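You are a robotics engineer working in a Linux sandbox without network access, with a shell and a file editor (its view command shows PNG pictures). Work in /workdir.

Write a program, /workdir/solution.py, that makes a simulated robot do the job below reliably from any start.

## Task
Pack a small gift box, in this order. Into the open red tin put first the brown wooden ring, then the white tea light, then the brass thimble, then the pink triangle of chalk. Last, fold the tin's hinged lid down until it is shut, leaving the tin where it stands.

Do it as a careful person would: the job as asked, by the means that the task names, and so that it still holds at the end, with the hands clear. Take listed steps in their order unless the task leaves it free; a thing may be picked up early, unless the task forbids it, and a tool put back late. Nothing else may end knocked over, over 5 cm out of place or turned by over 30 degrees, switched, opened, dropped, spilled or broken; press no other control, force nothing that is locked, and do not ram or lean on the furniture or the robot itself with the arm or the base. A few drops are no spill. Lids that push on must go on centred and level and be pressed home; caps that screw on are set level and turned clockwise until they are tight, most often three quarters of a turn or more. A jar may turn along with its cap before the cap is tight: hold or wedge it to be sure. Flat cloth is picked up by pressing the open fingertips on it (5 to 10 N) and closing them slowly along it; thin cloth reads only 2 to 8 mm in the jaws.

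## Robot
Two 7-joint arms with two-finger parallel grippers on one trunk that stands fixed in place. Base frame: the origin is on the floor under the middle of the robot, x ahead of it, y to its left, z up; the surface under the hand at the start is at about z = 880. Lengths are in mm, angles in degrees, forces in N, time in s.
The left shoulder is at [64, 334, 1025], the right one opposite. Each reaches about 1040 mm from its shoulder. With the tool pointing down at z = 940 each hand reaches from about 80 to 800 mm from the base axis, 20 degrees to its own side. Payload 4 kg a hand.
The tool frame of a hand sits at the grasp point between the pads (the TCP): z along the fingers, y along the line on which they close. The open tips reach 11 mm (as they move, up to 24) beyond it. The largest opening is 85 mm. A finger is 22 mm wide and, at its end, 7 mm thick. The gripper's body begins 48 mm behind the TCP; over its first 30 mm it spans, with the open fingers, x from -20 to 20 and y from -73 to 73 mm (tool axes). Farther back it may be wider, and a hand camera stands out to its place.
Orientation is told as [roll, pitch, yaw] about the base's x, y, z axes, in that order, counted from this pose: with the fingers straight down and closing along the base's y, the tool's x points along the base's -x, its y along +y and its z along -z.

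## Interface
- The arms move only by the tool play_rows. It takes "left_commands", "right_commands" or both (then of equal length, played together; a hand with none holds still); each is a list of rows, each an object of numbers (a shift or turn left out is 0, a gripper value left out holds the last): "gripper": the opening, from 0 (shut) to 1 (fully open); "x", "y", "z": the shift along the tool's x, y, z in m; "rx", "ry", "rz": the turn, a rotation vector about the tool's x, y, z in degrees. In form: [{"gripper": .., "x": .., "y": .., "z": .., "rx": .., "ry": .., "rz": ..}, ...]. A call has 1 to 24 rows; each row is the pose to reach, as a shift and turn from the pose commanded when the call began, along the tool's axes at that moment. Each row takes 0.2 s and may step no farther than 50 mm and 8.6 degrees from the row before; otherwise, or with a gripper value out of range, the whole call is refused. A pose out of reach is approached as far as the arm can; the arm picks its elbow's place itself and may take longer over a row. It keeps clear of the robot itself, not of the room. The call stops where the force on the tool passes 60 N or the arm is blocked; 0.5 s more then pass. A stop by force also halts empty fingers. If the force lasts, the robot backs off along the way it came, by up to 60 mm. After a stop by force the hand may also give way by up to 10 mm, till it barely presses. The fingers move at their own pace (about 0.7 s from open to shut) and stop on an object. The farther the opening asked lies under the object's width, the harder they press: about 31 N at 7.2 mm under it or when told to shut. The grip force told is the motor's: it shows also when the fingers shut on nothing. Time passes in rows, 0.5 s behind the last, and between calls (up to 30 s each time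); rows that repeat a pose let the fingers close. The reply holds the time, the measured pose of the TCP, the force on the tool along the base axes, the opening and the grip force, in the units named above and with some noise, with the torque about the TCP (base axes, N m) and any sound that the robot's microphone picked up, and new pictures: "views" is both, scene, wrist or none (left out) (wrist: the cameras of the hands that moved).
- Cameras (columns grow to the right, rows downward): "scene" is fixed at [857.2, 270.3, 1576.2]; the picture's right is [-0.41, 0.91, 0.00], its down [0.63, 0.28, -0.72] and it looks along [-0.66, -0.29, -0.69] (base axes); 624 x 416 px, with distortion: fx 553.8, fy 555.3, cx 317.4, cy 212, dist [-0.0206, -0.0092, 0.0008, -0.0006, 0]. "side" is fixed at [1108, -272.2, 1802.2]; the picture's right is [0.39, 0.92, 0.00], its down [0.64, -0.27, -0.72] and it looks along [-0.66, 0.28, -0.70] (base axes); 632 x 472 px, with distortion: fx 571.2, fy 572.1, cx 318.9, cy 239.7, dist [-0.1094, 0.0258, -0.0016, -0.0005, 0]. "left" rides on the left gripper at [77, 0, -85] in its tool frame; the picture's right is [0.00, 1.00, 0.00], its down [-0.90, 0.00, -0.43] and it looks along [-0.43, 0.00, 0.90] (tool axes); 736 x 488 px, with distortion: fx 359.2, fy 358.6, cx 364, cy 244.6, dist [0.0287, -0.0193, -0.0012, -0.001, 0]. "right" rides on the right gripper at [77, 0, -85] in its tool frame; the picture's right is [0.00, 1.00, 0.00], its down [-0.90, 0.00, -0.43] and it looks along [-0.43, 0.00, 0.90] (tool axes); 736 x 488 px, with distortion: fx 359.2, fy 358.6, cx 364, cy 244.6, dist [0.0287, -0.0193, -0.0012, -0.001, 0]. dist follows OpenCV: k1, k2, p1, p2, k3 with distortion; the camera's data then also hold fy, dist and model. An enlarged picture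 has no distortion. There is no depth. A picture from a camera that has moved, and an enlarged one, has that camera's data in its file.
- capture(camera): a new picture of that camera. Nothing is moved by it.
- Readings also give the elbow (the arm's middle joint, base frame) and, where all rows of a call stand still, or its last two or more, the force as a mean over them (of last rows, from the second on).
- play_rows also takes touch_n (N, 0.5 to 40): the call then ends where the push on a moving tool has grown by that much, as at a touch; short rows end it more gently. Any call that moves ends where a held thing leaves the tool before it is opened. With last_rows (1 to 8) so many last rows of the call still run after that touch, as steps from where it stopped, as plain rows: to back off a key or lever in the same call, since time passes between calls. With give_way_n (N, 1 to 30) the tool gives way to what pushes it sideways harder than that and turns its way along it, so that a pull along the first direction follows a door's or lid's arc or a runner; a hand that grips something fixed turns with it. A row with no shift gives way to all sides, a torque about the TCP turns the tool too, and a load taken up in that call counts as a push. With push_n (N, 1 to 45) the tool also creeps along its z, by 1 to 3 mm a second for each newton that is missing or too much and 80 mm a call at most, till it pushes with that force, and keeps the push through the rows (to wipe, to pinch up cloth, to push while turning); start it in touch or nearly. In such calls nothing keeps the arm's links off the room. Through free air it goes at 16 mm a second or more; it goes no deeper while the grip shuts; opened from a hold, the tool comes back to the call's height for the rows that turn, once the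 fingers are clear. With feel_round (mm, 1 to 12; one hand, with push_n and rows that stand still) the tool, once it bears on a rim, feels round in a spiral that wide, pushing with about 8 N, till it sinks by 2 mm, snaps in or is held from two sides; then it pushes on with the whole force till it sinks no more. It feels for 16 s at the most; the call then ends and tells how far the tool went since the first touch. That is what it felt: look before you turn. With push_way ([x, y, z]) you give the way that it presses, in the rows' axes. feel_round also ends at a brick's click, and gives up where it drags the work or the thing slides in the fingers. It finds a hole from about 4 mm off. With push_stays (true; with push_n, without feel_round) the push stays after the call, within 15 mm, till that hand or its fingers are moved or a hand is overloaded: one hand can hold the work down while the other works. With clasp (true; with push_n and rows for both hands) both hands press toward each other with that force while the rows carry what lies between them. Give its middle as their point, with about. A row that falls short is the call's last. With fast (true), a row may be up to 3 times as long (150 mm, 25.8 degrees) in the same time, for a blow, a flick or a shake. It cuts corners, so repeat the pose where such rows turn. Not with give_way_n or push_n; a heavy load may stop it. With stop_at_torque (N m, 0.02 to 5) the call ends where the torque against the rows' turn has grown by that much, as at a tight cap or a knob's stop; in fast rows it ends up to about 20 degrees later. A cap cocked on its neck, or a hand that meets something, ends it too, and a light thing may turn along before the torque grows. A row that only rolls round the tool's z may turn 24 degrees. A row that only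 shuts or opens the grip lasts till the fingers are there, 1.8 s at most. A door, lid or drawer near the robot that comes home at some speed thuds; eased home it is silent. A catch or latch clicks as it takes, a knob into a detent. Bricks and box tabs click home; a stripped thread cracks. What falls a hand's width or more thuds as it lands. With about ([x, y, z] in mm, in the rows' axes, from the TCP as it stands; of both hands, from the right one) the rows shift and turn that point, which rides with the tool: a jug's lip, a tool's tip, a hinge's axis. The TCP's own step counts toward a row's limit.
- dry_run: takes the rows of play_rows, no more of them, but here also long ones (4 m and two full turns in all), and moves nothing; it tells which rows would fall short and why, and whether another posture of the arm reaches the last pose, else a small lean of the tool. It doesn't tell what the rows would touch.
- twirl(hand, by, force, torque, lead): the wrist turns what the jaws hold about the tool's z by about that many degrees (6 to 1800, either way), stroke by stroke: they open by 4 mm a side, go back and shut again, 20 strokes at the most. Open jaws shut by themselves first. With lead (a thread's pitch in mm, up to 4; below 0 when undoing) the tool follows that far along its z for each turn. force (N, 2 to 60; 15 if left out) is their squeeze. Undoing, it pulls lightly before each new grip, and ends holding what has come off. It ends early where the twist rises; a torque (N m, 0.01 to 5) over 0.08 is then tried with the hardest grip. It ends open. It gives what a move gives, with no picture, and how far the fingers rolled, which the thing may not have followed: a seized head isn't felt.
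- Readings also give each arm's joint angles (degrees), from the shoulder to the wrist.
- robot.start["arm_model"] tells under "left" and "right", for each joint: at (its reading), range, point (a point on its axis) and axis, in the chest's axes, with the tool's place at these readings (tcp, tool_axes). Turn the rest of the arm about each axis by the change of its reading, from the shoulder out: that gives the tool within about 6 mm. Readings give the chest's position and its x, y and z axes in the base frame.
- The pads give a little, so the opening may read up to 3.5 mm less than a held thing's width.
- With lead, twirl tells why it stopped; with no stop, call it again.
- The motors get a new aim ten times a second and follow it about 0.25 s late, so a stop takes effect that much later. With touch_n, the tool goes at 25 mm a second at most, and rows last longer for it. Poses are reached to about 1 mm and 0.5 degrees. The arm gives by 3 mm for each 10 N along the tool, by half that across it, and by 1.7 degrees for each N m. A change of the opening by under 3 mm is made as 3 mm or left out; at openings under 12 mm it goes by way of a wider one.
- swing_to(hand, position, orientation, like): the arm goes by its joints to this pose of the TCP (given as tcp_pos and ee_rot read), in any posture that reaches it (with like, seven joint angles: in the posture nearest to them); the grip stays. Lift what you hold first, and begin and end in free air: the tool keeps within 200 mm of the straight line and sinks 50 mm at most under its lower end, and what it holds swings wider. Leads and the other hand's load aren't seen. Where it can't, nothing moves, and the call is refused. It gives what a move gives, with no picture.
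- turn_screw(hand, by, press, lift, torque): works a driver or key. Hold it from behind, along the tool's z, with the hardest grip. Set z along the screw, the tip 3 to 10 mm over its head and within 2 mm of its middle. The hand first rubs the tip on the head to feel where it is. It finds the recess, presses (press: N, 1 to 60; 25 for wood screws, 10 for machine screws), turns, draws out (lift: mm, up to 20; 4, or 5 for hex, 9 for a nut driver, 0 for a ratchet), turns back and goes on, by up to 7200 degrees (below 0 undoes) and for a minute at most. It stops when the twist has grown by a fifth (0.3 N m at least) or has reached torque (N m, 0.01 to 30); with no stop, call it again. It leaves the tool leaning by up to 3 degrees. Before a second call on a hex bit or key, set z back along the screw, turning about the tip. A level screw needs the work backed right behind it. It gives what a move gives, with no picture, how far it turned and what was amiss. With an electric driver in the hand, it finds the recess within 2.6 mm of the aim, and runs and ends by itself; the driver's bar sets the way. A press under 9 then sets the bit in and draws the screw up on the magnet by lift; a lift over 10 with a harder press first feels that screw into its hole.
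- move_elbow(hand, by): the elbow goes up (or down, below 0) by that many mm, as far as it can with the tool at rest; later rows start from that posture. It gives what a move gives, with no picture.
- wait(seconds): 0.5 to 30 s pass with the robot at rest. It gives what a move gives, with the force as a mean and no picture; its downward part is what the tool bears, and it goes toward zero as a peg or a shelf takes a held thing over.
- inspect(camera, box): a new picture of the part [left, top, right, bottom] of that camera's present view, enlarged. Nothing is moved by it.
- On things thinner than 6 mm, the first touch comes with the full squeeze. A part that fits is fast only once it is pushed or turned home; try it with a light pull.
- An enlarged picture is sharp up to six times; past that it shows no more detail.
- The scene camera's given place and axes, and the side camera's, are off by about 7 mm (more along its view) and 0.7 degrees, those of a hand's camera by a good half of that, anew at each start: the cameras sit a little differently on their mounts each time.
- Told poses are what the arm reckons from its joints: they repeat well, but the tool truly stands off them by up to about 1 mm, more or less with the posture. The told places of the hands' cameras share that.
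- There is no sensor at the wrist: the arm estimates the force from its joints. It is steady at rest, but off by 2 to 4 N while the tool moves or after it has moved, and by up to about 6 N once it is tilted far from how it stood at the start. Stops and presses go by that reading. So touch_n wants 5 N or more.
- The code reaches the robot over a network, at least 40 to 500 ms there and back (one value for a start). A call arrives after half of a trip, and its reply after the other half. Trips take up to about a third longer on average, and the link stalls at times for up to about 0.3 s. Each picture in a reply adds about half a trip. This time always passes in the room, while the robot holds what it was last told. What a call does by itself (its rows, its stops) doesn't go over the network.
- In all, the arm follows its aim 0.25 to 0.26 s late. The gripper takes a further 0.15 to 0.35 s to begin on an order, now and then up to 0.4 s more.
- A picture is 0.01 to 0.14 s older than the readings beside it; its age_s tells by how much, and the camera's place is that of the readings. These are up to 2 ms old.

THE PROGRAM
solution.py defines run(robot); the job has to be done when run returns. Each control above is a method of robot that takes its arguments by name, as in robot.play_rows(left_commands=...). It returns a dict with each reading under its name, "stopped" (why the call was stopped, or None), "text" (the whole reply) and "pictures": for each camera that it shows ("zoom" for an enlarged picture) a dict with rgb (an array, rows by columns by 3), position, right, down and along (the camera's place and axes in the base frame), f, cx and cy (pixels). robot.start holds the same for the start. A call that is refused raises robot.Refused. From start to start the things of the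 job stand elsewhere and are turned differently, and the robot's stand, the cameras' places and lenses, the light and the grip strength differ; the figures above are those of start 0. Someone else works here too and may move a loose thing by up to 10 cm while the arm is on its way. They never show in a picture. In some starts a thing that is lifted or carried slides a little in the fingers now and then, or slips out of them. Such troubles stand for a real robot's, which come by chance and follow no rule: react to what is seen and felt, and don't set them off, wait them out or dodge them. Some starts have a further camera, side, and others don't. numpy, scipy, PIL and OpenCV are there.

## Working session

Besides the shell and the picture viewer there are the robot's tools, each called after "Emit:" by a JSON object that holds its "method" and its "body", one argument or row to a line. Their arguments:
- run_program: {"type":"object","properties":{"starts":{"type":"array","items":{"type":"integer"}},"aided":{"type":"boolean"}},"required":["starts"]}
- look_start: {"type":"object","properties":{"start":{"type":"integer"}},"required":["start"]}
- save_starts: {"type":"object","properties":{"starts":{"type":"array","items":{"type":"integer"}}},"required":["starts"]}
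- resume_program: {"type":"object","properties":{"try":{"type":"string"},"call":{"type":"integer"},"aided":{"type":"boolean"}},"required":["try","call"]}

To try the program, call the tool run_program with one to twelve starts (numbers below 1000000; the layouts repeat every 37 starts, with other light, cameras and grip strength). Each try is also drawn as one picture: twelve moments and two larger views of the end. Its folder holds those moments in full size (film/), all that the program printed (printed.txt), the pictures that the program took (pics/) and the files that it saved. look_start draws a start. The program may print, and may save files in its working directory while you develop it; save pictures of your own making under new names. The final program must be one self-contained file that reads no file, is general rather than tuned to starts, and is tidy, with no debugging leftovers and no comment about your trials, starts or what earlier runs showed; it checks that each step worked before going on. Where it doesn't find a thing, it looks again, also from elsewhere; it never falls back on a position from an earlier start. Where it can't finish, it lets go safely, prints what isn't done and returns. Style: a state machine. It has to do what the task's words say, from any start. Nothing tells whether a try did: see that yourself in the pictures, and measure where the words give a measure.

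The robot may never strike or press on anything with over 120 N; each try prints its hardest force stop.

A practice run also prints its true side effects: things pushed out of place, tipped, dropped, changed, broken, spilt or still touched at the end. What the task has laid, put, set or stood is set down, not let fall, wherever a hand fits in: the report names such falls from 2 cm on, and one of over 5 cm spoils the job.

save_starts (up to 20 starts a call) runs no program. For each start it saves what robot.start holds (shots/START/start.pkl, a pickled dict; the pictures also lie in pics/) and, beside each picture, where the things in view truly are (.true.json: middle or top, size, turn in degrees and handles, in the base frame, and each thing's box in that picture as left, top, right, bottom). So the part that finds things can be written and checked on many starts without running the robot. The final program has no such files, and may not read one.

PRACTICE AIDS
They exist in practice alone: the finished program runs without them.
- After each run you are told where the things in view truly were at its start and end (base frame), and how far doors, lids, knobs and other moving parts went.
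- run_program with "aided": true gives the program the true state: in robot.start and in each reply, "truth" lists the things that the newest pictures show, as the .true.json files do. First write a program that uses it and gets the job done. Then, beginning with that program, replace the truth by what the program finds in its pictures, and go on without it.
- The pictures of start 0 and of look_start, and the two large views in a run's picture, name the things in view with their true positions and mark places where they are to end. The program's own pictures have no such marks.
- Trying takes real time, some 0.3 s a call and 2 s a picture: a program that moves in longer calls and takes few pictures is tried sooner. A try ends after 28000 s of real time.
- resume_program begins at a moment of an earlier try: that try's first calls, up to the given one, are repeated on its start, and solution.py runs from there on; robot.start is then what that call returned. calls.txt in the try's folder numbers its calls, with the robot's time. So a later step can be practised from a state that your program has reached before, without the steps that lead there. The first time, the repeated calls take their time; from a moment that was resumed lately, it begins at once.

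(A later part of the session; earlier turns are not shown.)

```bash
cd /workdir/dev; wc -l main.py tail.py; sed -n 1,420p main.py
```

```text
 1177 main.py
   56 tail.py
 1233 total
"""Pack the gift tin: ring, tea light, thimble and chalk go in, then the lid is folded shut.

The job is a state machine (class Packer).  It rests on three layers: a model of the hand and of
what stands on the table, a planner that tests poses and routes against that model, and the
finding of things in pictures.

Lengths are in mm, angles in degrees.  A pose is [x, y, z, lean, roll, yaw] of a TCP: lean tips
the hand toward its camera, roll tips it along the line on which the fingers close.  In the tin's
own frame, u points from its middle to the hinge and v runs along the hinge.
"""
import itertools
from collections import Counter
from dataclasses import dataclass, field, replace
from enum import Enum, auto

import cv2
import numpy as np
from scipy.optimize import least_squares
from scipy.spatial.transform import Rotation

# ---------------------------------------------------------------------------- the things

TABLE = 880.0
FLOOR = TABLE + 4                        # the tin's floor
RIM = TABLE + 60
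TIN_U, TIN_V, TIN_CORNER, WALL = 45.0, 65.0, 10.0, 3.0
HINGE_U = 47.0
LID_LENGTH, LID_HALF, LID_THICK = 94.0, 66.0, 5.5
TAB_END, TAB_HALF = 111.0, 17.0          # the metal tab on the lid's free edge


@dataclass(frozen=True)
class Colour:
    """A range of tints (see tint), less the table's: from lit to shaded, give or take the spread."""
    lit: tuple
    shaded: tuple
    spread: tuple

    def likeness(self, tints):
        way, off = np.subtract(self.shaded, self.lit) / self.spread, (tints - self.lit) / self.spread
        off = off - np.clip(off @ way / (way @ way), 0, 1)[..., None] * way
        return (1 / (1 + (off ** 2).sum(-1) ** 2)).astype(np.float32)


@dataclass(frozen=True)
class Kind:
    """Shape, colour and handling of one of the things to pack."""
    name: str
    round: bool
    foot: float          # radius at the bottom (to the corners, for the triangle)
    head: float          # radius at the top
    height: float
    width: float         # between the pads
    grip_height: float   # of the fingertips over its bottom
    berth: tuple         # the best place (u, v) at which to set it down in the tin
    lean: float          # the lean of the hand that suits this place
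    on_table: Colour
    in_tin: Colour       # the walls shade and redden it


RING = Kind('brown wooden ring', round=True, foot=23.7, head=23.7, height=10, width=47,
            grip_height=2.5, berth=(-15, 10), lean=0,
            on_table=Colour((0.29, -0.15, -0.3), (0.58, -0.28, -0.9), (0.12, 0.14, 0.35)),
            in_tin=Colour((0.40, -0.20, -0.6), (0.80, -0.38, -1.7), (0.20, 0.22, 0.55)))
TEA_LIGHT = Kind('white tea light', round=True, foot=19, head=18.5, height=15, width=37.5,
                 grip_height=3.0, berth=(20, -24), lean=14,
                 on_table=Colour((-0.085, 0.135, 0.3), (-0.07, 0.13, -0.25), (0.065, 0.07, 0.25)),
                 in_tin=Colour((-0.05, 0.12, 0.0), (0.12, 0.05, -1.0), (0.13, 0.14, 0.5)))
THIMBLE = Kind('brass thimble', round=True, foot=9.5, head=5.5, height=21, width=17,
               grip_height=4.0, berth=(27, 28), lean=20,
               on_table=Colour((0.05, -0.42, 0.0), (0.48, -1.2, -1.4), (0.25, 0.27, 0.8)),
               in_tin=Colour((0.05, -0.42, 0.1), (0.60, -1.0, -1.5), (0.30, 0.33, 0.7)))
CHALK = Kind('pink chalk', round=False, foot=26, head=26, height=7, width=39,
             grip_height=1.2, berth=(-16, -30), lean=0,
             on_table=Colour((0.09, 0.18, 0.05), (0.32, 0.24, -0.7), (0.09, 0.12, 0.4)),
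             in_tin=Colour((0.20, 0.16, -0.1), (0.55, 0.18, -1.1), (0.13, 0.15, 0.5)))
ORDER = (RING, TEA_LIGHT, THIMBLE, CHALK)


def heading(angle):
    """Unit vectors in the plane at these angles."""
    return np.stack([np.cos(np.radians(angle)), np.sin(np.radians(angle))], -1)


def at_height(xy, z):
    xy = np.asarray(xy, float)
    return np.concatenate([xy, np.broadcast_to(z, xy.shape[:-1])[..., None]], -1)


def wrap(angle, period=360):
    return (angle + period / 2) % period - period / 2


def box_distance(u, v, half_u, half_v, corner=0.0):
    """Signed distance to a rectangle with rounded corners."""
    a, b = np.abs(u) - half_u + corner, np.abs(v) - half_v + corner
    return np.hypot(np.maximum(a, 0), np.maximum(b, 0)) + np.minimum(np.maximum(a, b), 0) - corner


@dataclass
class Spot:
    """Where a thing lies: its middle, the bearing of a corner and the height of its bottom."""
    kind: Kind
    xy: np.ndarray
    yaw: float = 0.0
    base: float = TABLE
    eye: np.ndarray = None               # from where it was first seen
    confirmed: bool = False              # seen at the same place from elsewhere too

    @property
    def top(self):
        return self.base + self.kind.height

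    def outline(self, radius):
        angles = np.arange(0, 360, 10)
        if not self.kind.round:
            radius = radius / 2 / np.cos(np.radians(angles % 120 - 60))[:, None]
        return self.xy + radius * heading(angles + self.yaw)

    def hull(self):
        return np.vstack([at_height(self.outline(self.kind.foot), self.base),
                          at_height(self.outline(self.kind.head), self.top)])

    def distance(self, xy):
        offset = xy - self.xy
        if self.kind.round:
            return np.hypot(offset[..., 0], offset[..., 1]) - self.kind.foot
        return (offset @ heading(self.yaw + np.array([60, 180, 300])).T).max(-1) - self.kind.foot / 2


@dataclass
class Tin:
    x: float
    y: float
    yaw: float
    lid: float

    @property
    def xy(self):
        return np.array([self.x, self.y])

    def local(self, xy):
        return (xy - self.xy) @ heading(self.yaw + np.array([0, 90])).T

    def place(self, uv):
        return self.xy + np.asarray(uv) @ heading(self.yaw + np.array([0, 90]))

    def holds(self, xy):
        return bool(np.all(np.abs(self.local(xy)) < (TIN_U, TIN_V)))

    def on_lid(self, along, out):
        """(u, z) of the point that lies so far along the lid and so far out from its inner face."""
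        cos, sin = heading(self.lid)
        return np.array([HINGE_U - along * cos + out * sin, RIM + along * sin + out * cos])

    def hulls(self):
        """Corner points of the body and of the lid, each a convex solid."""
        arc = (TIN_U - TIN_CORNER, TIN_V - TIN_CORNER) + TIN_CORNER * heading(np.arange(0, 91, 15))
        outline = self.place(np.vstack([arc * s for s in itertools.product((1, -1), repeat=2)]))
        body = np.vstack([at_height(outline, TABLE + 2), at_height(outline, RIM - 0.5)])
        lid = np.array([(*self.on_lid(along, out), side * (LID_HALF - a))
                        for a, b, c in 1.5 - 1.5 * np.eye(3) for side in (1, -1)
                        for along in (2 + b, LID_LENGTH - b) for out in (0.5 + c, LID_THICK - c)])
        return body, at_height(self.place(lid[:, [0, 2]]), lid[:, 1])


# ---------------------------------------------------------------------------- hand and arm

DOWN = np.diag([-1.0, 1.0, -1.0])        # the tool's axes with the fingers straight down
OPEN = 85.0
EYE = np.array([77.0, 0.0, -85.0])       # the hand camera, in the tool frame
EYE_TILT = 25.5
SIDES = {'left': 1, 'right': -1}
SHOULDER = np.array([62.0, 334.0, 1025.0])
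UPPER_ARM, FOREARM, WRIST_TO_TCP = 420.6, 314.4, 310.0
PARK = np.array([230.0, 450.0, 1210.0, 0.0, 0.0, 60.0])


def axes_of(poses):
    angles = np.asarray(poses, float)[..., 3:] * (-1, 1, 1)
    return Rotation.from_euler('yxz', angles, degrees=True).as_matrix() @ DOWN


def carried(poses, points):
    """Base coordinates of points in the tool frame, for each of the poses."""
    return poses[..., None, :3] + points @ np.swapaxes(axes_of(poses), -1, -2)


def in_tool(pose, points):
    return (points - pose[:3]) @ axes_of(pose)


def raised(poses, by):
    return poses + np.multiply.outer(by, (0, 0, 1, 0, 0, 0))


def grid(*values):
    """All combinations of the values, one in each row."""
    return np.stack(np.meshgrid(*values, indexing='ij'), -1).reshape(-1, len(values)).astype(float)


def tip_reach(gap):
    """How far the fingertips stand beyond the TCP: they move on an arc."""
    return np.sqrt(57.5 ** 2 - (gap / 2 - 5.5) ** 2) - 33.5


def tip_corners(gap):
    return grid((-11, 11), (-gap / 2 - 7, gap / 2 + 7), (tip_reach(gap),))


def finger_balls(gap):
    """Rows [x, y, z, radius] of balls that fill both fingers and their linkage."""
    inner, tip = gap / 2, tip_reach(gap)
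    swing = np.arctan2(tip + 33.5, inner - 5.9) - np.arctan2(44, 37)
    knuckle, heel, root = (inner + 7.3, tip - 44.5), (inner + 25.3, tip - 51), (13.2, -78.1)
    crank = (30.6 + 31.8 * np.cos(swing - 0.13), -84.1 + 31.8 * np.sin(swing - 0.13))
    balls = [grid((-7.5, 0, 7.5), (inner + 3.5,), tip - np.arange(3, 39, 7), (3.5,)),      # pad
             grid((-8, 0, 8), (inner + 9.5,), tip - np.arange(11, 40, 7), (3,))]             # its backing
    for start, end, count, half in ((knuckle, heel, 4, 7.5), (heel, crank, 8, 9), (knuckle, root, 5, 11)):
        balls += [grid((-half, half), (y,), (z,), (6,)) for y, z in np.linspace(start, end, count)]
    balls = np.vstack(balls)
    return np.vstack([balls, balls * (1, -1, 1, 1)])


BODY_BALLS = np.vstack([
    grid((-10, 10), (-30, -10, 10, 30), (-58, -72), (10,)),                    # palm
    np.c_[32 * heading(np.arange(0, 360, 30)), np.full((12, 2), (-86, 8))],    # flange
    grid((0,), (0,), (-124, -150, -180, -220, -260), (46,)),                   # wrist
    grid((-49,), (-12, 0, 12), (-85, -101, -118), (6,)),                       # connector
    grid((55, 78, 103), (-8, 8), (-83, -108), (9,)),                           # camera
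    grid((42, 67), (-36, 0, 36), (-126, -154), (13,))])                        # vision module


def hand_balls(gap, load=()):
    """The whole hand, with the points (tool frame) of what it holds."""
    load = np.reshape(load, (-1, 3))
    return np.vstack([finger_balls(gap), BODY_BALLS, np.c_[load, np.zeros(len(load))]])


def free_yaw(side, poses):
    """The yaw at which the last joint stands in the middle of its range."""
    wrist = poses[..., :3] - WRIST_TO_TCP * axes_of(poses)[..., 2] - SHOULDER * (1, SIDES[side], 1)
    return np.degrees(np.arctan2(wrist[..., 1], wrist[..., 0])) + 180 * SIDES[side]


def reachable(side, poses, spare=0.0):
    """Whether the arm, with its elbow up, reaches the poses within its joints' limits."""
    tool = axes_of(poses)[..., 2]
    wrist = poses[..., :3] - WRIST_TO_TCP * tool - SHOULDER * (1, SIDES[side], 1)
    span, level = np.linalg.norm(wrist, axis=-1), np.hypot(wrist[..., 0], wrist[..., 1])
    cos = (span ** 2 + FOREARM ** 2 - UPPER_ARM ** 2) / (2 * span * FOREARM)
    slope = np.arctan2(wrist[..., 2], level) - np.arccos(np.clip(cos, -1, 1))
    forearm = at_height(wrist[..., :2] * (np.cos(slope) / level)[..., None], np.sin(slope))
    bend = np.degrees(np.arccos(np.clip((forearm * tool).sum(-1), -1, 1)))
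    return ((span < 722 - spare) & (level > 110 + spare) & (bend < 116 - spare / 4)
            & (np.abs(poses[..., 5] - free_yaw(side, poses)) < 176 - spare))


# ---------------------------------------------------------------------------- planning

ROUTE_MARGIN = 12.0
OPEN_WIDE = (16.0, 10.0)                 # by how much the opening exceeds a thing on the way to it
RELEASE = 6.0                            # and when it is let go in the tin


class Trouble(Exception):
    """A step did not go as planned."""


def cheapest(poses, costs, allowed):
    """Index of the cheapest pose that passes the test, or None."""
    order = np.argsort(costs, kind='stable')
    for start in range(0, len(order), 200):
        batch = order[start:start + 200]
        good = batch[allowed(poses[batch])]
        if len(good):
            return good[0]
    return None


def interpolate(corners):
    """Closely spaced poses along the straight lines through the corners."""
    path = [np.array(corners[:1], float)]
    for a, b in zip(corners, corners[1:]):
        count = int(max(np.linalg.norm(b[:3] - a[:3]) / 4, np.abs(b[3:] - a[3:]).max() / 1.5)) + 1
        path.append(np.linspace(a, b, count + 1)[1:])
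    return np.vstack(path)


def travel_of(path):
    """For each step of a path, the most that a point of the hand moves."""
    probes = carried(path, np.array([[0, 60, 20], [0, -60, 20], [110, 0, -90], [-55, 0, -120]]))
    return np.linalg.norm(np.diff(probes, axis=0), axis=-1).max(-1)


@dataclass
class Grasp:
    side: str
    pose: np.ndarray
    opening: float
    cost: float


@dataclass
class Scene:
    """What stands on the table.  Each obstacle is an upright prism, so up is always safe."""
    tin: Tin = None
    spots: dict = field(default_factory=dict)

    def without(self, *kinds):
        return Scene(self.tin, {k: s for k, s in self.spots.items() if k not in kinds})

    def prisms(self, xy):
        """For each obstacle: the level distance of the points from it, and its top."""
        for spot in self.spots.values():
            yield spot.distance(xy), spot.top
        if self.tin is None:
            return
        u, v = np.moveaxis(self.tin.local(xy), -1, 0)
        half = WALL / 2
        yield np.abs(box_distance(u, v, TIN_U - half, TIN_V - half, TIN_CORNER - half)) - half, RIM
        for span, half_v in (((0, LID_LENGTH), LID_HALF), ((LID_LENGTH, TAB_END), TAB_HALF)):
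            edge = np.array([self.tin.on_lid(*p) for p in grid(span, (0, LID_THICK))])
            low, high = edge.min(0), edge.max(0)
            yield box_distance(u - (low[0] + high[0]) / 2, v, (high[0] - low[0]) / 2, half_v), high[1]

    def clearance(self, poses, balls):
        """The least distance between the balls and the obstacles, for each pose."""
        points = carried(poses, balls[:, :3])
        least = np.full(points.shape[:-1], 1000.0)
        for distance, top in self.prisms(points[..., :2]):
            least = np.minimum(least, np.hypot(np.maximum(distance, 0), np.maximum(points[..., 2] - top, 0)))
        return (least - balls[:, 3]).min(-1)

    def lift_needed(self, poses, balls, margin=ROUTE_MARGIN):
        """How far each pose has to rise to pass over everything with the margin (one, or one each)."""
        points, room = carried(poses, balls[:, :3]), np.add.outer(margin, balls[:, 3])
        lowest = np.broadcast_to(TABLE + room, points.shape[:-1])
        for distance, top in self.prisms(points[..., :2]):
            square = room ** 2 - np.maximum(distance, 0) ** 2
            lowest = np.where(square > 0, np.maximum(lowest, top + np.sqrt(np.abs(square))), lowest)
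        return np.maximum((lowest - points[..., 2]).max(-1), 0)

    def route(self, side, start, goal, balls, least_z):
        """A path that rises straight up, crosses over or round the obstacles, and ends over the goal."""
        middle = (start + goal) / 2
        ways = [[start, goal]]
        if self.tin is not None:
            front, left, right = self.tin.place([(-130, 0), (-20, 160), (-20, -160)])
            for xy in (front, left, right):
                ways += [[start, np.r_[xy, middle[2], turn[3:]], goal] for turn in (start, middle, goal)]
        for yaw in (start[5], middle[5], goal[5]):
            away = np.radians(free_yaw(side, middle) - 180 - yaw)
            ways.append([start, np.r_[middle[:3], 20 * np.cos(away), 20 * np.sin(away), yaw], goal])
        at_start, at_goal = np.maximum(self.clearance(np.array([start, goal]), balls) - 0.5, 2)
        best, best_cost = None, np.inf
        for way in ways:
            path = interpolate(way)
            run = np.r_[0, np.cumsum(travel_of(path))]
            path[1:-1, 2] = max(min(start[2], goal[2]), least_z)
            margin = np.minimum(at_start + run / 4, at_goal + (run[-1] - run) / 4)
            z = path[:, 2] + self.lift_needed(path, balls, np.minimum(margin, ROUTE_MARGIN))
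            path[:, 2] = (z - 1.5 * np.abs(run[:, None] - run)).max(1)
            cost = run[-1] + 3 * (path[:, 2].max() - middle[2]) + 2000 * np.mean(~reachable(side, path))
            if cost < best_cost:
                best, best_cost = path, cost
        return np.vstack([interpolate([start, best[0]]), best])

    def vantage(self, side, now, eyes, target, gap):
        """A pose that puts the hand camera at one of the eyes, with the target well in view."""
        eyes = np.atleast_2d(eyes)
        options = grid(range(len(eyes)), (-10, 0, 10, 20), (-15, 0, 15), SIDES[side] * np.arange(-45, 331, 15))
        choice, poses = options[:, 0].astype(int), np.c_[np.zeros((len(options), 3)), options[:, 1:]]
        axes = axes_of(poses)
        poses[:, :3] = eyes[choice] - axes @ EYE
        sight = np.einsum('ni,nij->nj', target - eyes[choice], axes)
        under = np.degrees(np.arctan2(-sight[:, 0], sight[:, 2])) - EYE_TILT
        aside = np.degrees(np.arctan2(sight[:, 1], sight[:, 2]))
        costs = (np.abs(poses[:, 5] - now[5]) / 12 + np.hypot(poses[:, 3], poses[:, 4]) / 4
                 + np.hypot(under + 10, aside) / 2 + 10 * choice)
        framed = (under > -27) & (under < 5) & (np.abs(aside) < 22)
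        poses, balls = poses[framed], hand_balls(gap)
        best = cheapest(poses, costs[framed],
                        lambda p: reachable(side, p, 12) & (self.lift_needed(p, balls) == 0))
        return None if best is None else poses[best]

    def grasp(self, side, now, spot):
        """The best way for this arm to take the thing, or None."""
        kind, others = spot.kind, self.without(spot.kind)
        if kind.round:
            yaws, leans = np.arange(-350, 351, 10), np.unique([0, 7, 14, 20, 26, 32])
        else:
            yaws, leans = wrap(spot.yaw + 90, 60) + np.arange(-360, 361, 60), (0, 6, 12, 18)
        poses = grid((0,), (0,), (0,), leans, (0,), yaws)
        costs = (np.abs(poses[:, 3] - kind.lean) + np.abs(wrap(poses[:, 5] - self.tin.yaw)) / 40
                 + np.abs(poses[:, 5] - now[5]) / 30)
        tips = np.tile(spot.xy, (len(poses), 1))
        if not kind.round:               # one pad meets a corner, the other the side across from it
            closing = poses[:, 5] + 90
            corner = np.where(np.abs(wrap(closing - spot.yaw, 120)) < 30, closing, closing + 180)
            tips += kind.foot / 4 * heading(corner)
            costs += 2 * np.abs(poses[:, 3]) + 10 * (corner != closing)     # this way round, it fits the tin best
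        poses[:, :2] = tips - tip_reach(kind.width) * axes_of(poses)[:, :2, 2]
        poses[:, 2] = spot.base + kind.grip_height - carried(poses, tip_corners(kind.width))[..., 2].min(1)
        sight = np.c_[np.linspace(EYE, (0, 0, tip_reach(kind.width)), 30), np.full(30, 2)]
        best = None
        for extra, margin, penalty in ((OPEN_WIDE[0], 10, 0), (OPEN_WIDE[0], 6, 12), (OPEN_WIDE[1], 3, 30)):
            balls = np.vstack([hand_balls(kind.width + extra), finger_balls(kind.width), sight])
            index = cheapest(poses, costs, lambda p: (
                reachable(side, p, 10) & reachable(side, raised(p, 70))
                & (others.clearance(raised(p, -3), balls) > margin)))
            if index is not None and (best is None or costs[index] + penalty < best.cost):
                best = Grasp(side, poses[index], kind.width + extra, costs[index] + penalty)
        return best

    def fits(self, poses, tests):
        """Which of the poses pass all the tests, each a set of balls and its least clearance."""
        good = np.ones(len(poses), bool)
        for balls, margin in tests:
            if good.any():
```

```bash
cd /workdir/dev; sed -n 420,800p main.py
```

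```text
            if good.any():
                good[good] = self.clearance(poses[good], balls) > margin
        return good

    def placement(self, side, kind, load, grasp_lean):
        """The pose that sets the load down in the tin, and the height of what it then lies on.

        The rim leaves the knuckles little room, so the hand tips toward the wall that it serves.
        The floor comes first; failing that, the thing is laid on one that is already there.
        """
        others = self.without(kind)
        turns = grid((0,), (0,), (0,), np.arange(-18, 7, 6), np.arange(-16, 17, 4), (-10, 0, 10))
        tilt = np.hypot(turns[:, 3], turns[:, 4])
        turn_costs = 0.4 * tilt + 0.2 * np.abs(turns[:, 5])
        turns += (0, 0, 0, grasp_lean, 0, self.tin.yaw)
        keep = (tilt < 19) & (turns[:, 3] > -7)
        turns, turn_costs = turns[keep], turn_costs[keep]
        lowest = carried(turns, np.vstack([load, tip_corners(kind.width)]))[..., 2].min(1)
        turns[:, :3] = -at_height(carried(turns, load).mean(1)[:, :2], lowest)
        shut, opened = hand_balls(kind.width, load), finger_balls(kind.width + RELEASE)
        sites = self.tin.place(grid(np.arange(-31, 32, 1.5), np.arange(-44, 45, 1.5)))
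        supports = [s for s in others.spots.values() if self.tin.holds(s.xy) and s.kind is not THIMBLE]
        for margin, support in [(3.5, None), (2.5, None)] + [(2.5, s) for s in supports] + [(1.0, None)]:
            scene, level, wish = others, FLOOR, self.tin.place(kind.berth)
            if support is not None:
                scene, level, wish = others.without(support.kind), support.top, support.xy
            room = np.min([distance for distance, top in scene.prisms(sites) if top > level], axis=0)
            free = room > margin + kind.foot * (1 if kind.round else 0.5)
            xy = sites[free if support is None else free & (support.distance(sites) < -10)]
            poses = (np.c_[at_height(xy, level), np.zeros((len(xy), 3))][:, None] + turns).reshape(-1, 6)
            costs = (np.linalg.norm(xy - wish, axis=1)[:, None] + turn_costs).ravel()
            tests = ((shut[::9], margin), (shut, margin), (opened, margin - 2))
            best = cheapest(poses, costs, lambda p: reachable(side, p) & scene.fits(p, tests))
            if best is not None:
                return poses[best], level
        raise Trouble('there is no room for it in the tin')

    def nudge(self, side, spot):
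        """The first and last pose in which the shut fingers slide a thing to the tin's end, or None."""
        u, v = self.tin.local(spot.xy)
        end = TIN_V - WALL - spot.kind.foot - 2
        if end - v < 4:
            return None
        tips = self.tin.place([(u, v - spot.kind.foot - 12), (u, end - spot.kind.foot - 7)])
        balls, others = hand_balls(0), self.without(spot.kind)
        for lean, roll in itertools.product((0, 8, 16), (0, -6, -12, -18)):
            poses = np.c_[tips, np.zeros(2), [(lean, roll, self.tin.yaw), (lean, 0, self.tin.yaw)]]
            poses[:, :2] -= tip_reach(0) * axes_of(poses)[:, :2, 2]
            poses[:, 2] = FLOOR + 3 - carried(poses, tip_corners(0))[..., 2].min(1)
            if np.all(reachable(side, poses)) and others.clearance(poses, balls).min() > 3.5:
                return poses
        return None

    def fold(self, side):
        """The path on which the shut fingertips push the lid over from behind, or None."""
        angles = np.linspace(self.tin.lid + 12, 6, 60)
        along = np.interp(angles, (0, 100), (74, 88))     # far out, or the tin would slide instead
        arc = np.array([replace(self.tin, lid=a).on_lid(r, LID_THICK) for a, r in zip(angles, along)])
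        contact = at_height(self.tin.place(arc * (1, 0)), arc[:, 1])
        for roll, lean in itertools.product((0, -10 * SIDES[side]), (0, 6, 12, 18)):
            path = np.tile([0.0, 0.0, 0.0, lean, roll, self.tin.yaw], (len(arc), 1))
            path[:, :3] = contact - axes_of(path[0]) @ (11, 0, tip_reach(0))
            if np.all(reachable(side, path, 10)) and reachable(side, raised(path[0], 45)):
                return path
        return None


# ---------------------------------------------------------------------------- seeing

SURE = 0.5                               # the least score at which a thing counts as seen
GOOD_OVERLAP = 0.72                      # and the least overlap for the tin


def tint(rgb):
    """Log red/green, log blue/green and log green: the first two hardly change in shade."""
    red, green, blue = np.moveaxis(np.log(rgb + 4.0), -1, 0)
    return np.stack([red - green, blue - green, green], -1)


def convex(points):
    return points[cv2.convexHull(points.astype(np.float32), returnPoints=False)[:, 0]]


def filled(shape, corners):
    """The convex hull of the points (column, row), drawn into a mask of this shape."""
    mask = np.zeros(shape, np.uint8)
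    cv2.fillConvexPoly(mask, np.rint(convex(corners) * 16).astype(np.int32), 1, shift=4)
    return mask


def outside_by(points, corners):
    """How far the points lie outside the convex hull of the corners (below 0: inside)."""
    hull = convex(corners)
    edges = np.roll(hull, -1, 0) - hull
    normals = edges[:, ::-1] * (1, -1) / (np.linalg.norm(edges, axis=1, keepdims=True) + 1e-12)
    return (points @ normals.T - (hull * normals).sum(1)).max(1)


class View:
    """A picture with its camera.  The mount is the camera's shift and turn from its told place."""

    def __init__(self, picture, mount=(0,) * 6, cover=()):
        self.rgb = cv2.GaussianBlur(picture['rgb'].astype(np.float32), (0, 0), 0.7)
        self.f, self.dist = picture['f'], np.array(picture['dist'], float)
        self.lens = np.array([[self.f, 0, picture['cx']], [0, picture['fy'], picture['cy']], [0, 0, 1]])
        self.told = np.array(picture['position']), np.array([picture[k] for k in ('right', 'down', 'along')]).T
        self.remount(np.array(mount, float))
        self.table = None                # the table's tint in this camera
        self.hidden = np.zeros(self.rgb.shape[:2], np.uint8)
        for *centre, radius in cover:
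            depth = (centre - self.eye) @ self.axes[:, 2]
            if depth > 25:
                at = np.rint(self.pixels(np.array(centre))).astype(int).tolist()
                cv2.circle(self.hidden, at, int(self.f * (radius + 2.5) / depth), 1, -1)

    def remount(self, mount):
        place, axes = self.told
        self.eye = place + axes @ mount[:3]
        self.axes = axes @ Rotation.from_rotvec(mount[3:], degrees=True).as_matrix()

    def ideal(self, points):
        """Where points would show without distortion, at a focal length of 1."""
        local = (points - self.eye) @ self.axes
        return local[..., :2] / np.maximum(local[..., 2:], 5)

    def pixels(self, points):
        x, y = np.moveaxis(self.ideal(points), -1, 0)
        k1, k2, p1, p2 = self.dist[:4]
        r2 = np.minimum(x * x + y * y, 1.5)
        scale = 1 + k1 * r2 + k2 * r2 * r2 + 2 * (p1 * np.clip(y, -1, 1) + p2 * np.clip(x, -1, 1))
        return np.stack([x * scale + p2 * r2, y * scale + p1 * r2, np.ones_like(x)], -1) @ self.lens[:2].T

    def onto(self, points, level):
        """Where the lines of sight through the points meet a level plane."""
        rays = points - self.eye
        return self.eye[:2] + rays[..., :2] * (level - self.eye[2]) / rays[..., 2:]

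    def plan(self, image, centre, level, count, step):
        """A square of the image as seen from above on a level plane, and the places of its cells."""
        ticks = step * np.arange(-count, count + 1)
        xy = centre + np.stack(np.meshgrid(ticks, ticks), -1)
        return cv2.remap(image, self.pixels(at_height(xy, level)).astype(np.float32), None, cv2.INTER_LINEAR), xy

    def table_tint(self, near):
        colours = self.plan(self.rgb, near, TABLE, 50, 4.0)[0].reshape(-1, 3)
        colours = colours[colours[:, 1] > 80]
        return np.median(tint(colours), axis=0) if len(colours) > 500 else None

    def red_blobs(self):
        """For each red patch: its filled mask and its outline (as in ideal), finer than a pixel."""
        red, green, blue = np.moveaxis(self.rgb, -1, 0)
        mask = (red - np.maximum(green, blue) > 0.38 * red + 3) & (green - blue < 0.2 * (red - blue) + 3)
        unseen = cv2.dilate(np.pad(self.hidden[1:-1, 1:-1], 1, constant_values=1), np.ones((7, 7)))
        blobs = []
        for contour in cv2.findContours(mask.astype(np.uint8), cv2.RETR_EXTERNAL, cv2.CHAIN_APPROX_NONE)[0]:
            x, y = contour[::2, 0].T
            x, y = x[unseen[y, x] == 0], y[unseen[y, x] == 0]
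            if cv2.contourArea(contour) < 500 or len(x) < 20:
                continue
            blob = cv2.drawContours(np.zeros_like(self.hidden), [contour], -1, 1, -1)
            dy, dx = np.gradient(cv2.GaussianBlur(blob.astype(np.float32), (0, 0), 2.0))
            outward = -np.c_[dx[y, x], dy[y, x]] / (np.hypot(dx[y, x], dy[y, x])[:, None] + 1e-9)
            steps = np.arange(-2.0, 4.1, 0.5)
            across = (np.c_[x, y][:, None] + outward[:, None] * steps[:, None]).astype(np.float32)
            change = np.linalg.norm(np.diff(cv2.remap(self.rgb, across, None, cv2.INTER_LINEAR), axis=1), axis=2)
            weights = np.maximum(change - change.max(1, keepdims=True) / 2, 0) + 1e-9
            edge = np.c_[x, y] + outward * (weights @ (steps[1:] - 0.25) / weights.sum(1))[:, None]
            blobs.append((blob, cv2.undistortPoints(edge[:, None], self.lens, self.dist)[:, 0]))
        return blobs

    def silhouette(self, tin):
        return np.maximum(*(filled(self.hidden.shape, self.pixels(hull)) for hull in tin.hulls()))

    def red_at(self, tin):
        """Mask and outline of the red patches that lie where the tin is expected."""
        expected = self.silhouette(tin)
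        return self.joined([(blob, edge) for blob, edge in self.red_blobs() if (blob & expected).sum() > 0.3 * blob.sum()])

    def joined(self, blobs):
        return (sum((blob for blob, _ in blobs), np.zeros_like(self.hidden)),
                np.vstack([np.zeros((0, 2))] + [edge for _, edge in blobs]))

    def misfit(self, outline, tin):
        """By how many pixels each point of the outline misses the silhouette of the tin."""
        return self.f * np.minimum(*(outside_by(outline, self.ideal(hull)) for hull in tin.hulls()))

    def fit_tin(self, guess, red=None):
        """The tin that best explains the red patches, and their overlap with it (0 for a poor fit)."""
        mask, outline = red or self.red_at(guess)
        if len(outline) < 40:
            return guess, 0.0
        outline = outline[::1 + len(outline) // 300]
        x = start = np.array([guess.x, guess.y, guess.yaw, guess.lid])
        leeway = np.array([150, 150, 60, 30])
        for scale in (10, 3, 0.7):
            x = least_squares(lambda x: np.r_[self.misfit(outline, Tin(*x)), 0.3 * (x - start)], x,
                              bounds=(start - leeway, start + leeway), loss='cauchy', f_scale=scale, max_nfev=25).x
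        tin = Tin(*x)
        if np.mean(np.abs(self.misfit(outline, tin)) < 2) < 0.4:
            return guess, 0.0
        shape, visible = self.silhouette(tin), self.hidden == 0
        return tin, (mask & shape)[visible].sum() / (mask | shape)[visible].sum()

    def find_tin(self):
        """The open tin, wherever it stands in the picture, or None."""
        blobs = self.red_blobs()
        places = [self.onto(self.eye + self.axes @ np.r_[edge.mean(0), 1], RIM) for _, edge in blobs]
        fits = []
        for xy in places:
            red = self.joined([blob for blob, other in zip(blobs, places) if np.linalg.norm(other - xy) < 170])
            fits += [self.fit_tin(Tin(*xy, yaw, 92), red) for yaw in (0, 90, -90, 180)]
        tin, overlap = max(fits, key=lambda fit: fit[1], default=(None, 0))
        return replace(tin, yaw=wrap(tin.yaw)) if overlap > GOOD_OVERLAP else None

    def likeness(self, colour, *square):
        """How well each cell of a square (see plan) has the colour, and the places of the cells."""
        rgb, xy = self.plan(self.rgb, *square)
        return colour.likeness(tint(rgb) - self.table), xy

    def guesses(self, kind, tin):
        """Spots, on the table and in the tin, at which a patch of the thing's colour and size stands out."""
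        spots = []
        for colour, base, count, step in ((kind.on_table, TABLE, 160, 2.5), (kind.in_tin, FLOOR, 60, 1.5)):
            image, xy = self.likeness(colour, tin.xy, base + kind.height * 0.8, count, step)
            size = (kind.width if base == TABLE else 1.6 * kind.head) / step
            response = cv2.GaussianBlur(image, (0, 0), size / 4) - cv2.GaussianBlur(image, (0, 0), size / 1.5)
            peaks = (response > 0.15) & (response == cv2.dilate(response, np.ones((11, 11))))
            best = xy[peaks][np.argsort(-response[peaks])]
            spots += [Spot(kind, at, base=base) for at in best if tin.holds(at) == (base == FLOOR)][:3]
        return spots

    def match(self, guess):
        """The thing's spot near the guess, and a score that is 1 for a perfect match.

        Its top should have its colour, and a band round it should not; its sides may or may not.
        The thimble has its colour all over, but in the tin only on its small flat top.
        """
        kind, spot, score, inside = guess.kind, guess, 0.0, guess.base > TABLE
        for step, search, turns in ((1.5, 9, np.arange(0, 120, 10)), (0.5, 6, np.arange(-6, 7, 1.5))):
            half = int((min(np.abs(self.onto(spot.hull(), spot.top) - spot.xy).max(), 60) + 8) / step)
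            image, xy = self.likeness(kind.in_tin if inside else kind.on_table, spot.xy, spot.top, half + search, step)
            size, results = (2 * half + 1,) * 2, []
            for turn in (0,) if kind.round else turns:
                turned = replace(spot, yaw=spot.yaw + turn)
                whole = filled(size, (self.onto(turned.hull(), spot.top) - spot.xy) / step + half)
                face = filled(size, (turned.outline(kind.head - 1) - spot.xy) / step + half)
                if kind is THIMBLE and not inside:
                    face = whole
                band = (cv2.distanceTransform(1 - whole, cv2.DIST_L2, 3) < 6 / step) & (whole == 0)
                kernel = (face / face.sum() - band / band.sum()).astype(np.float32)
                response = cv2.matchTemplate(image, kernel, cv2.TM_CCORR)
                weights = np.maximum(response - response.max() + 0.03, 0)[..., None]
                middle = (xy[half:-half, half:-half] * weights).sum((0, 1)) / weights.sum()
                results.append((response.max(), replace(turned, xy=middle)))
            score, spot = max(results, key=lambda result: result[0])
        return spot, score

    def best_of(self, guesses):
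        """The best match at any of the guesses, or None if none is good."""
        matches = [self.match(guess) for guess in guesses] if self.table is not None else []
        spot, score = max(matches, key=lambda match: match[1], default=(None, 0))
        return spot if score > SURE else None


def calibrate(views, tin):
    """The mount of a hand camera and the tin's place, from views of the tin from several sides."""
    outlines = [view.red_at(tin)[1] for view in views]

    def misfits(x):
        for view in views:
            view.remount(x[4:10])
        return np.concatenate([view.misfit(outline, Tin(*x[:4])) - x[10] for view, outline in zip(views, outlines)])

    doubt = np.array([6, 6, 6, 0.6, 0.6, 0.6, 0.5])       # of the mount and of the blur at edges
    x = np.r_[tin.x, tin.y, tin.yaw, tin.lid, np.zeros(7)]
    for scale in (4, 0.6):
        x = least_squares(lambda x: np.r_[misfits(x), x[4:] / doubt], x, loss='cauchy', f_scale=scale, max_nfev=30).x
    if sum(len(outline) > 60 for outline in outlines) < 3 or np.mean(np.abs(misfits(x)) < 2) < 0.6:
        raise Trouble('the views of the tin do not agree')
    return x[4:10], Tin(*x[:4])


# ---------------------------------------------------------------------------- moving

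TOUCH = 6.0                              # N


class Arm:
    """One arm with its hand and camera, and its latest readings."""

    def __init__(self, robot, side):
        self.robot, self.side = robot, side
        self.mount = None                # of the camera, once it is calibrated
        self.load = np.zeros((0, 3))     # points of the held thing, in the tool frame
        self.clicked = False
        self.read(robot.start)

    def read(self, reply):
        axes = Rotation.from_euler('xyz', reply[self.side + '_ee_rot'], degrees=True)
        self.pose = np.r_[reply[self.side + '_tcp_pos'], axes.as_euler('yxz', degrees=True) * (-1, 1, 1)]
        turn = free_yaw(self.side, self.pose) - SIDES[self.side] * reply[self.side + '_joint angles'][6]
        self.pose[5] = turn + wrap(self.pose[5] - turn)
        self.gap = float(np.clip(reply[self.side + '_finger_gap'], 0, OPEN))
        self.squeezing = reply[self.side + '_grip_force'] > 8
        self.clicked |= 'click' in reply.get('text', '')

    def balls(self):
        return hand_balls(self.gap, self.load)

    def send(self, rows, **options):
        """Plays the rows, and returns why they were stopped, or None."""
        reply = self.robot.play_rows(**{self.side + '_commands': rows}, **options)
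        self.read(reply)
        return reply['stopped']

    def grip(self, gap):
        self.send([{'gripper': gap / OPEN}])

    def follow(self, path, step, **options):
        """Goes along the path by about step mm a row (one figure, or one for each of its steps)."""
        turns = np.linalg.norm(np.diff(path[:, 3:], axis=0), axis=1)
        effort = np.r_[0, np.cumsum(np.maximum(travel_of(path) / step, turns / 7) + 1e-9)]
        marks = np.linspace(0, effort[-1], int(effort[-1]) + 2)[1:]
        poses = np.stack([np.interp(marks, effort, column) for column in path.T], -1)
        for first in range(0, len(poses), 22):
            batch = poses[first:first + 22]
            shifts = in_tool(self.pose, batch[:, :3]) / 1000
            turns = Rotation.from_matrix(axes_of(self.pose).T @ axes_of(batch)).as_rotvec(degrees=True)
            stopped = self.send([dict(zip(('x', 'y', 'z', 'rx', 'ry', 'rz'), row))
                                 for row in np.c_[shifts, turns].tolist()], **options)
            if stopped:
                return stopped
            if travel_of(np.array([self.pose, batch[-1]]))[0] > 8:
                raise Trouble(f'the {self.side} arm fell short')
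        return None

    def move(self, path, step):
        stopped = self.follow(path, step)
        if stopped:
            raise Trouble(f'the {self.side} arm was stopped: {stopped}')

    def go(self, pose, step=15.0):
        self.move(interpolate([self.pose, pose]), step)

    def lower(self, pose, beyond):
        """Goes down to the pose, and so far beyond, until it touches.  Returns the height over the pose."""
        if np.linalg.norm(self.pose[:2] - pose[:2]) > 0.8 or np.abs(self.pose[3:] - pose[3:]).max() > 0.7:
            self.go(raised(pose, self.pose[2] - pose[2]), 6)
        touched = False
        for height, step in ((12, 4.5), (-beyond, 2.0)):
            if not touched and self.pose[2] > pose[2] + height + 1:
                touched = self.follow(interpolate([self.pose, raised(pose, height)]), step, touch_n=TOUCH)
        return self.pose[2] - pose[2]

    def view(self):
        balls = np.vstack([finger_balls(self.gap), np.c_[self.load, np.full(len(self.load), 7)]])
        cover = np.c_[carried(self.pose, balls[:, :3]), balls[:, 3]]
        picture = self.robot.capture(camera=self.side)['pictures'][self.side]
        return View(picture, np.zeros(6) if self.mount is None else self.mount, cover)


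# ---------------------------------------------------------------------------- the job

class State(Enum):
    PREPARE = auto()
    FIND_TIN = auto()
    CALIBRATE = auto()
    CHOOSE = auto()
    SEARCH = auto()
    APPROACH = auto()
    GRASP = auto()
    CARRY = auto()
    SET_DOWN = auto()
    CHECK_PACKED = auto()
    MAKE_ROOM = auto()
    FOLD_LID = auto()
    PRESS_LID = auto()
    CHECK_LID = auto()
    CHANGE_ARM = auto()
    RECOVER = auto()
    GIVE_UP = auto()
```

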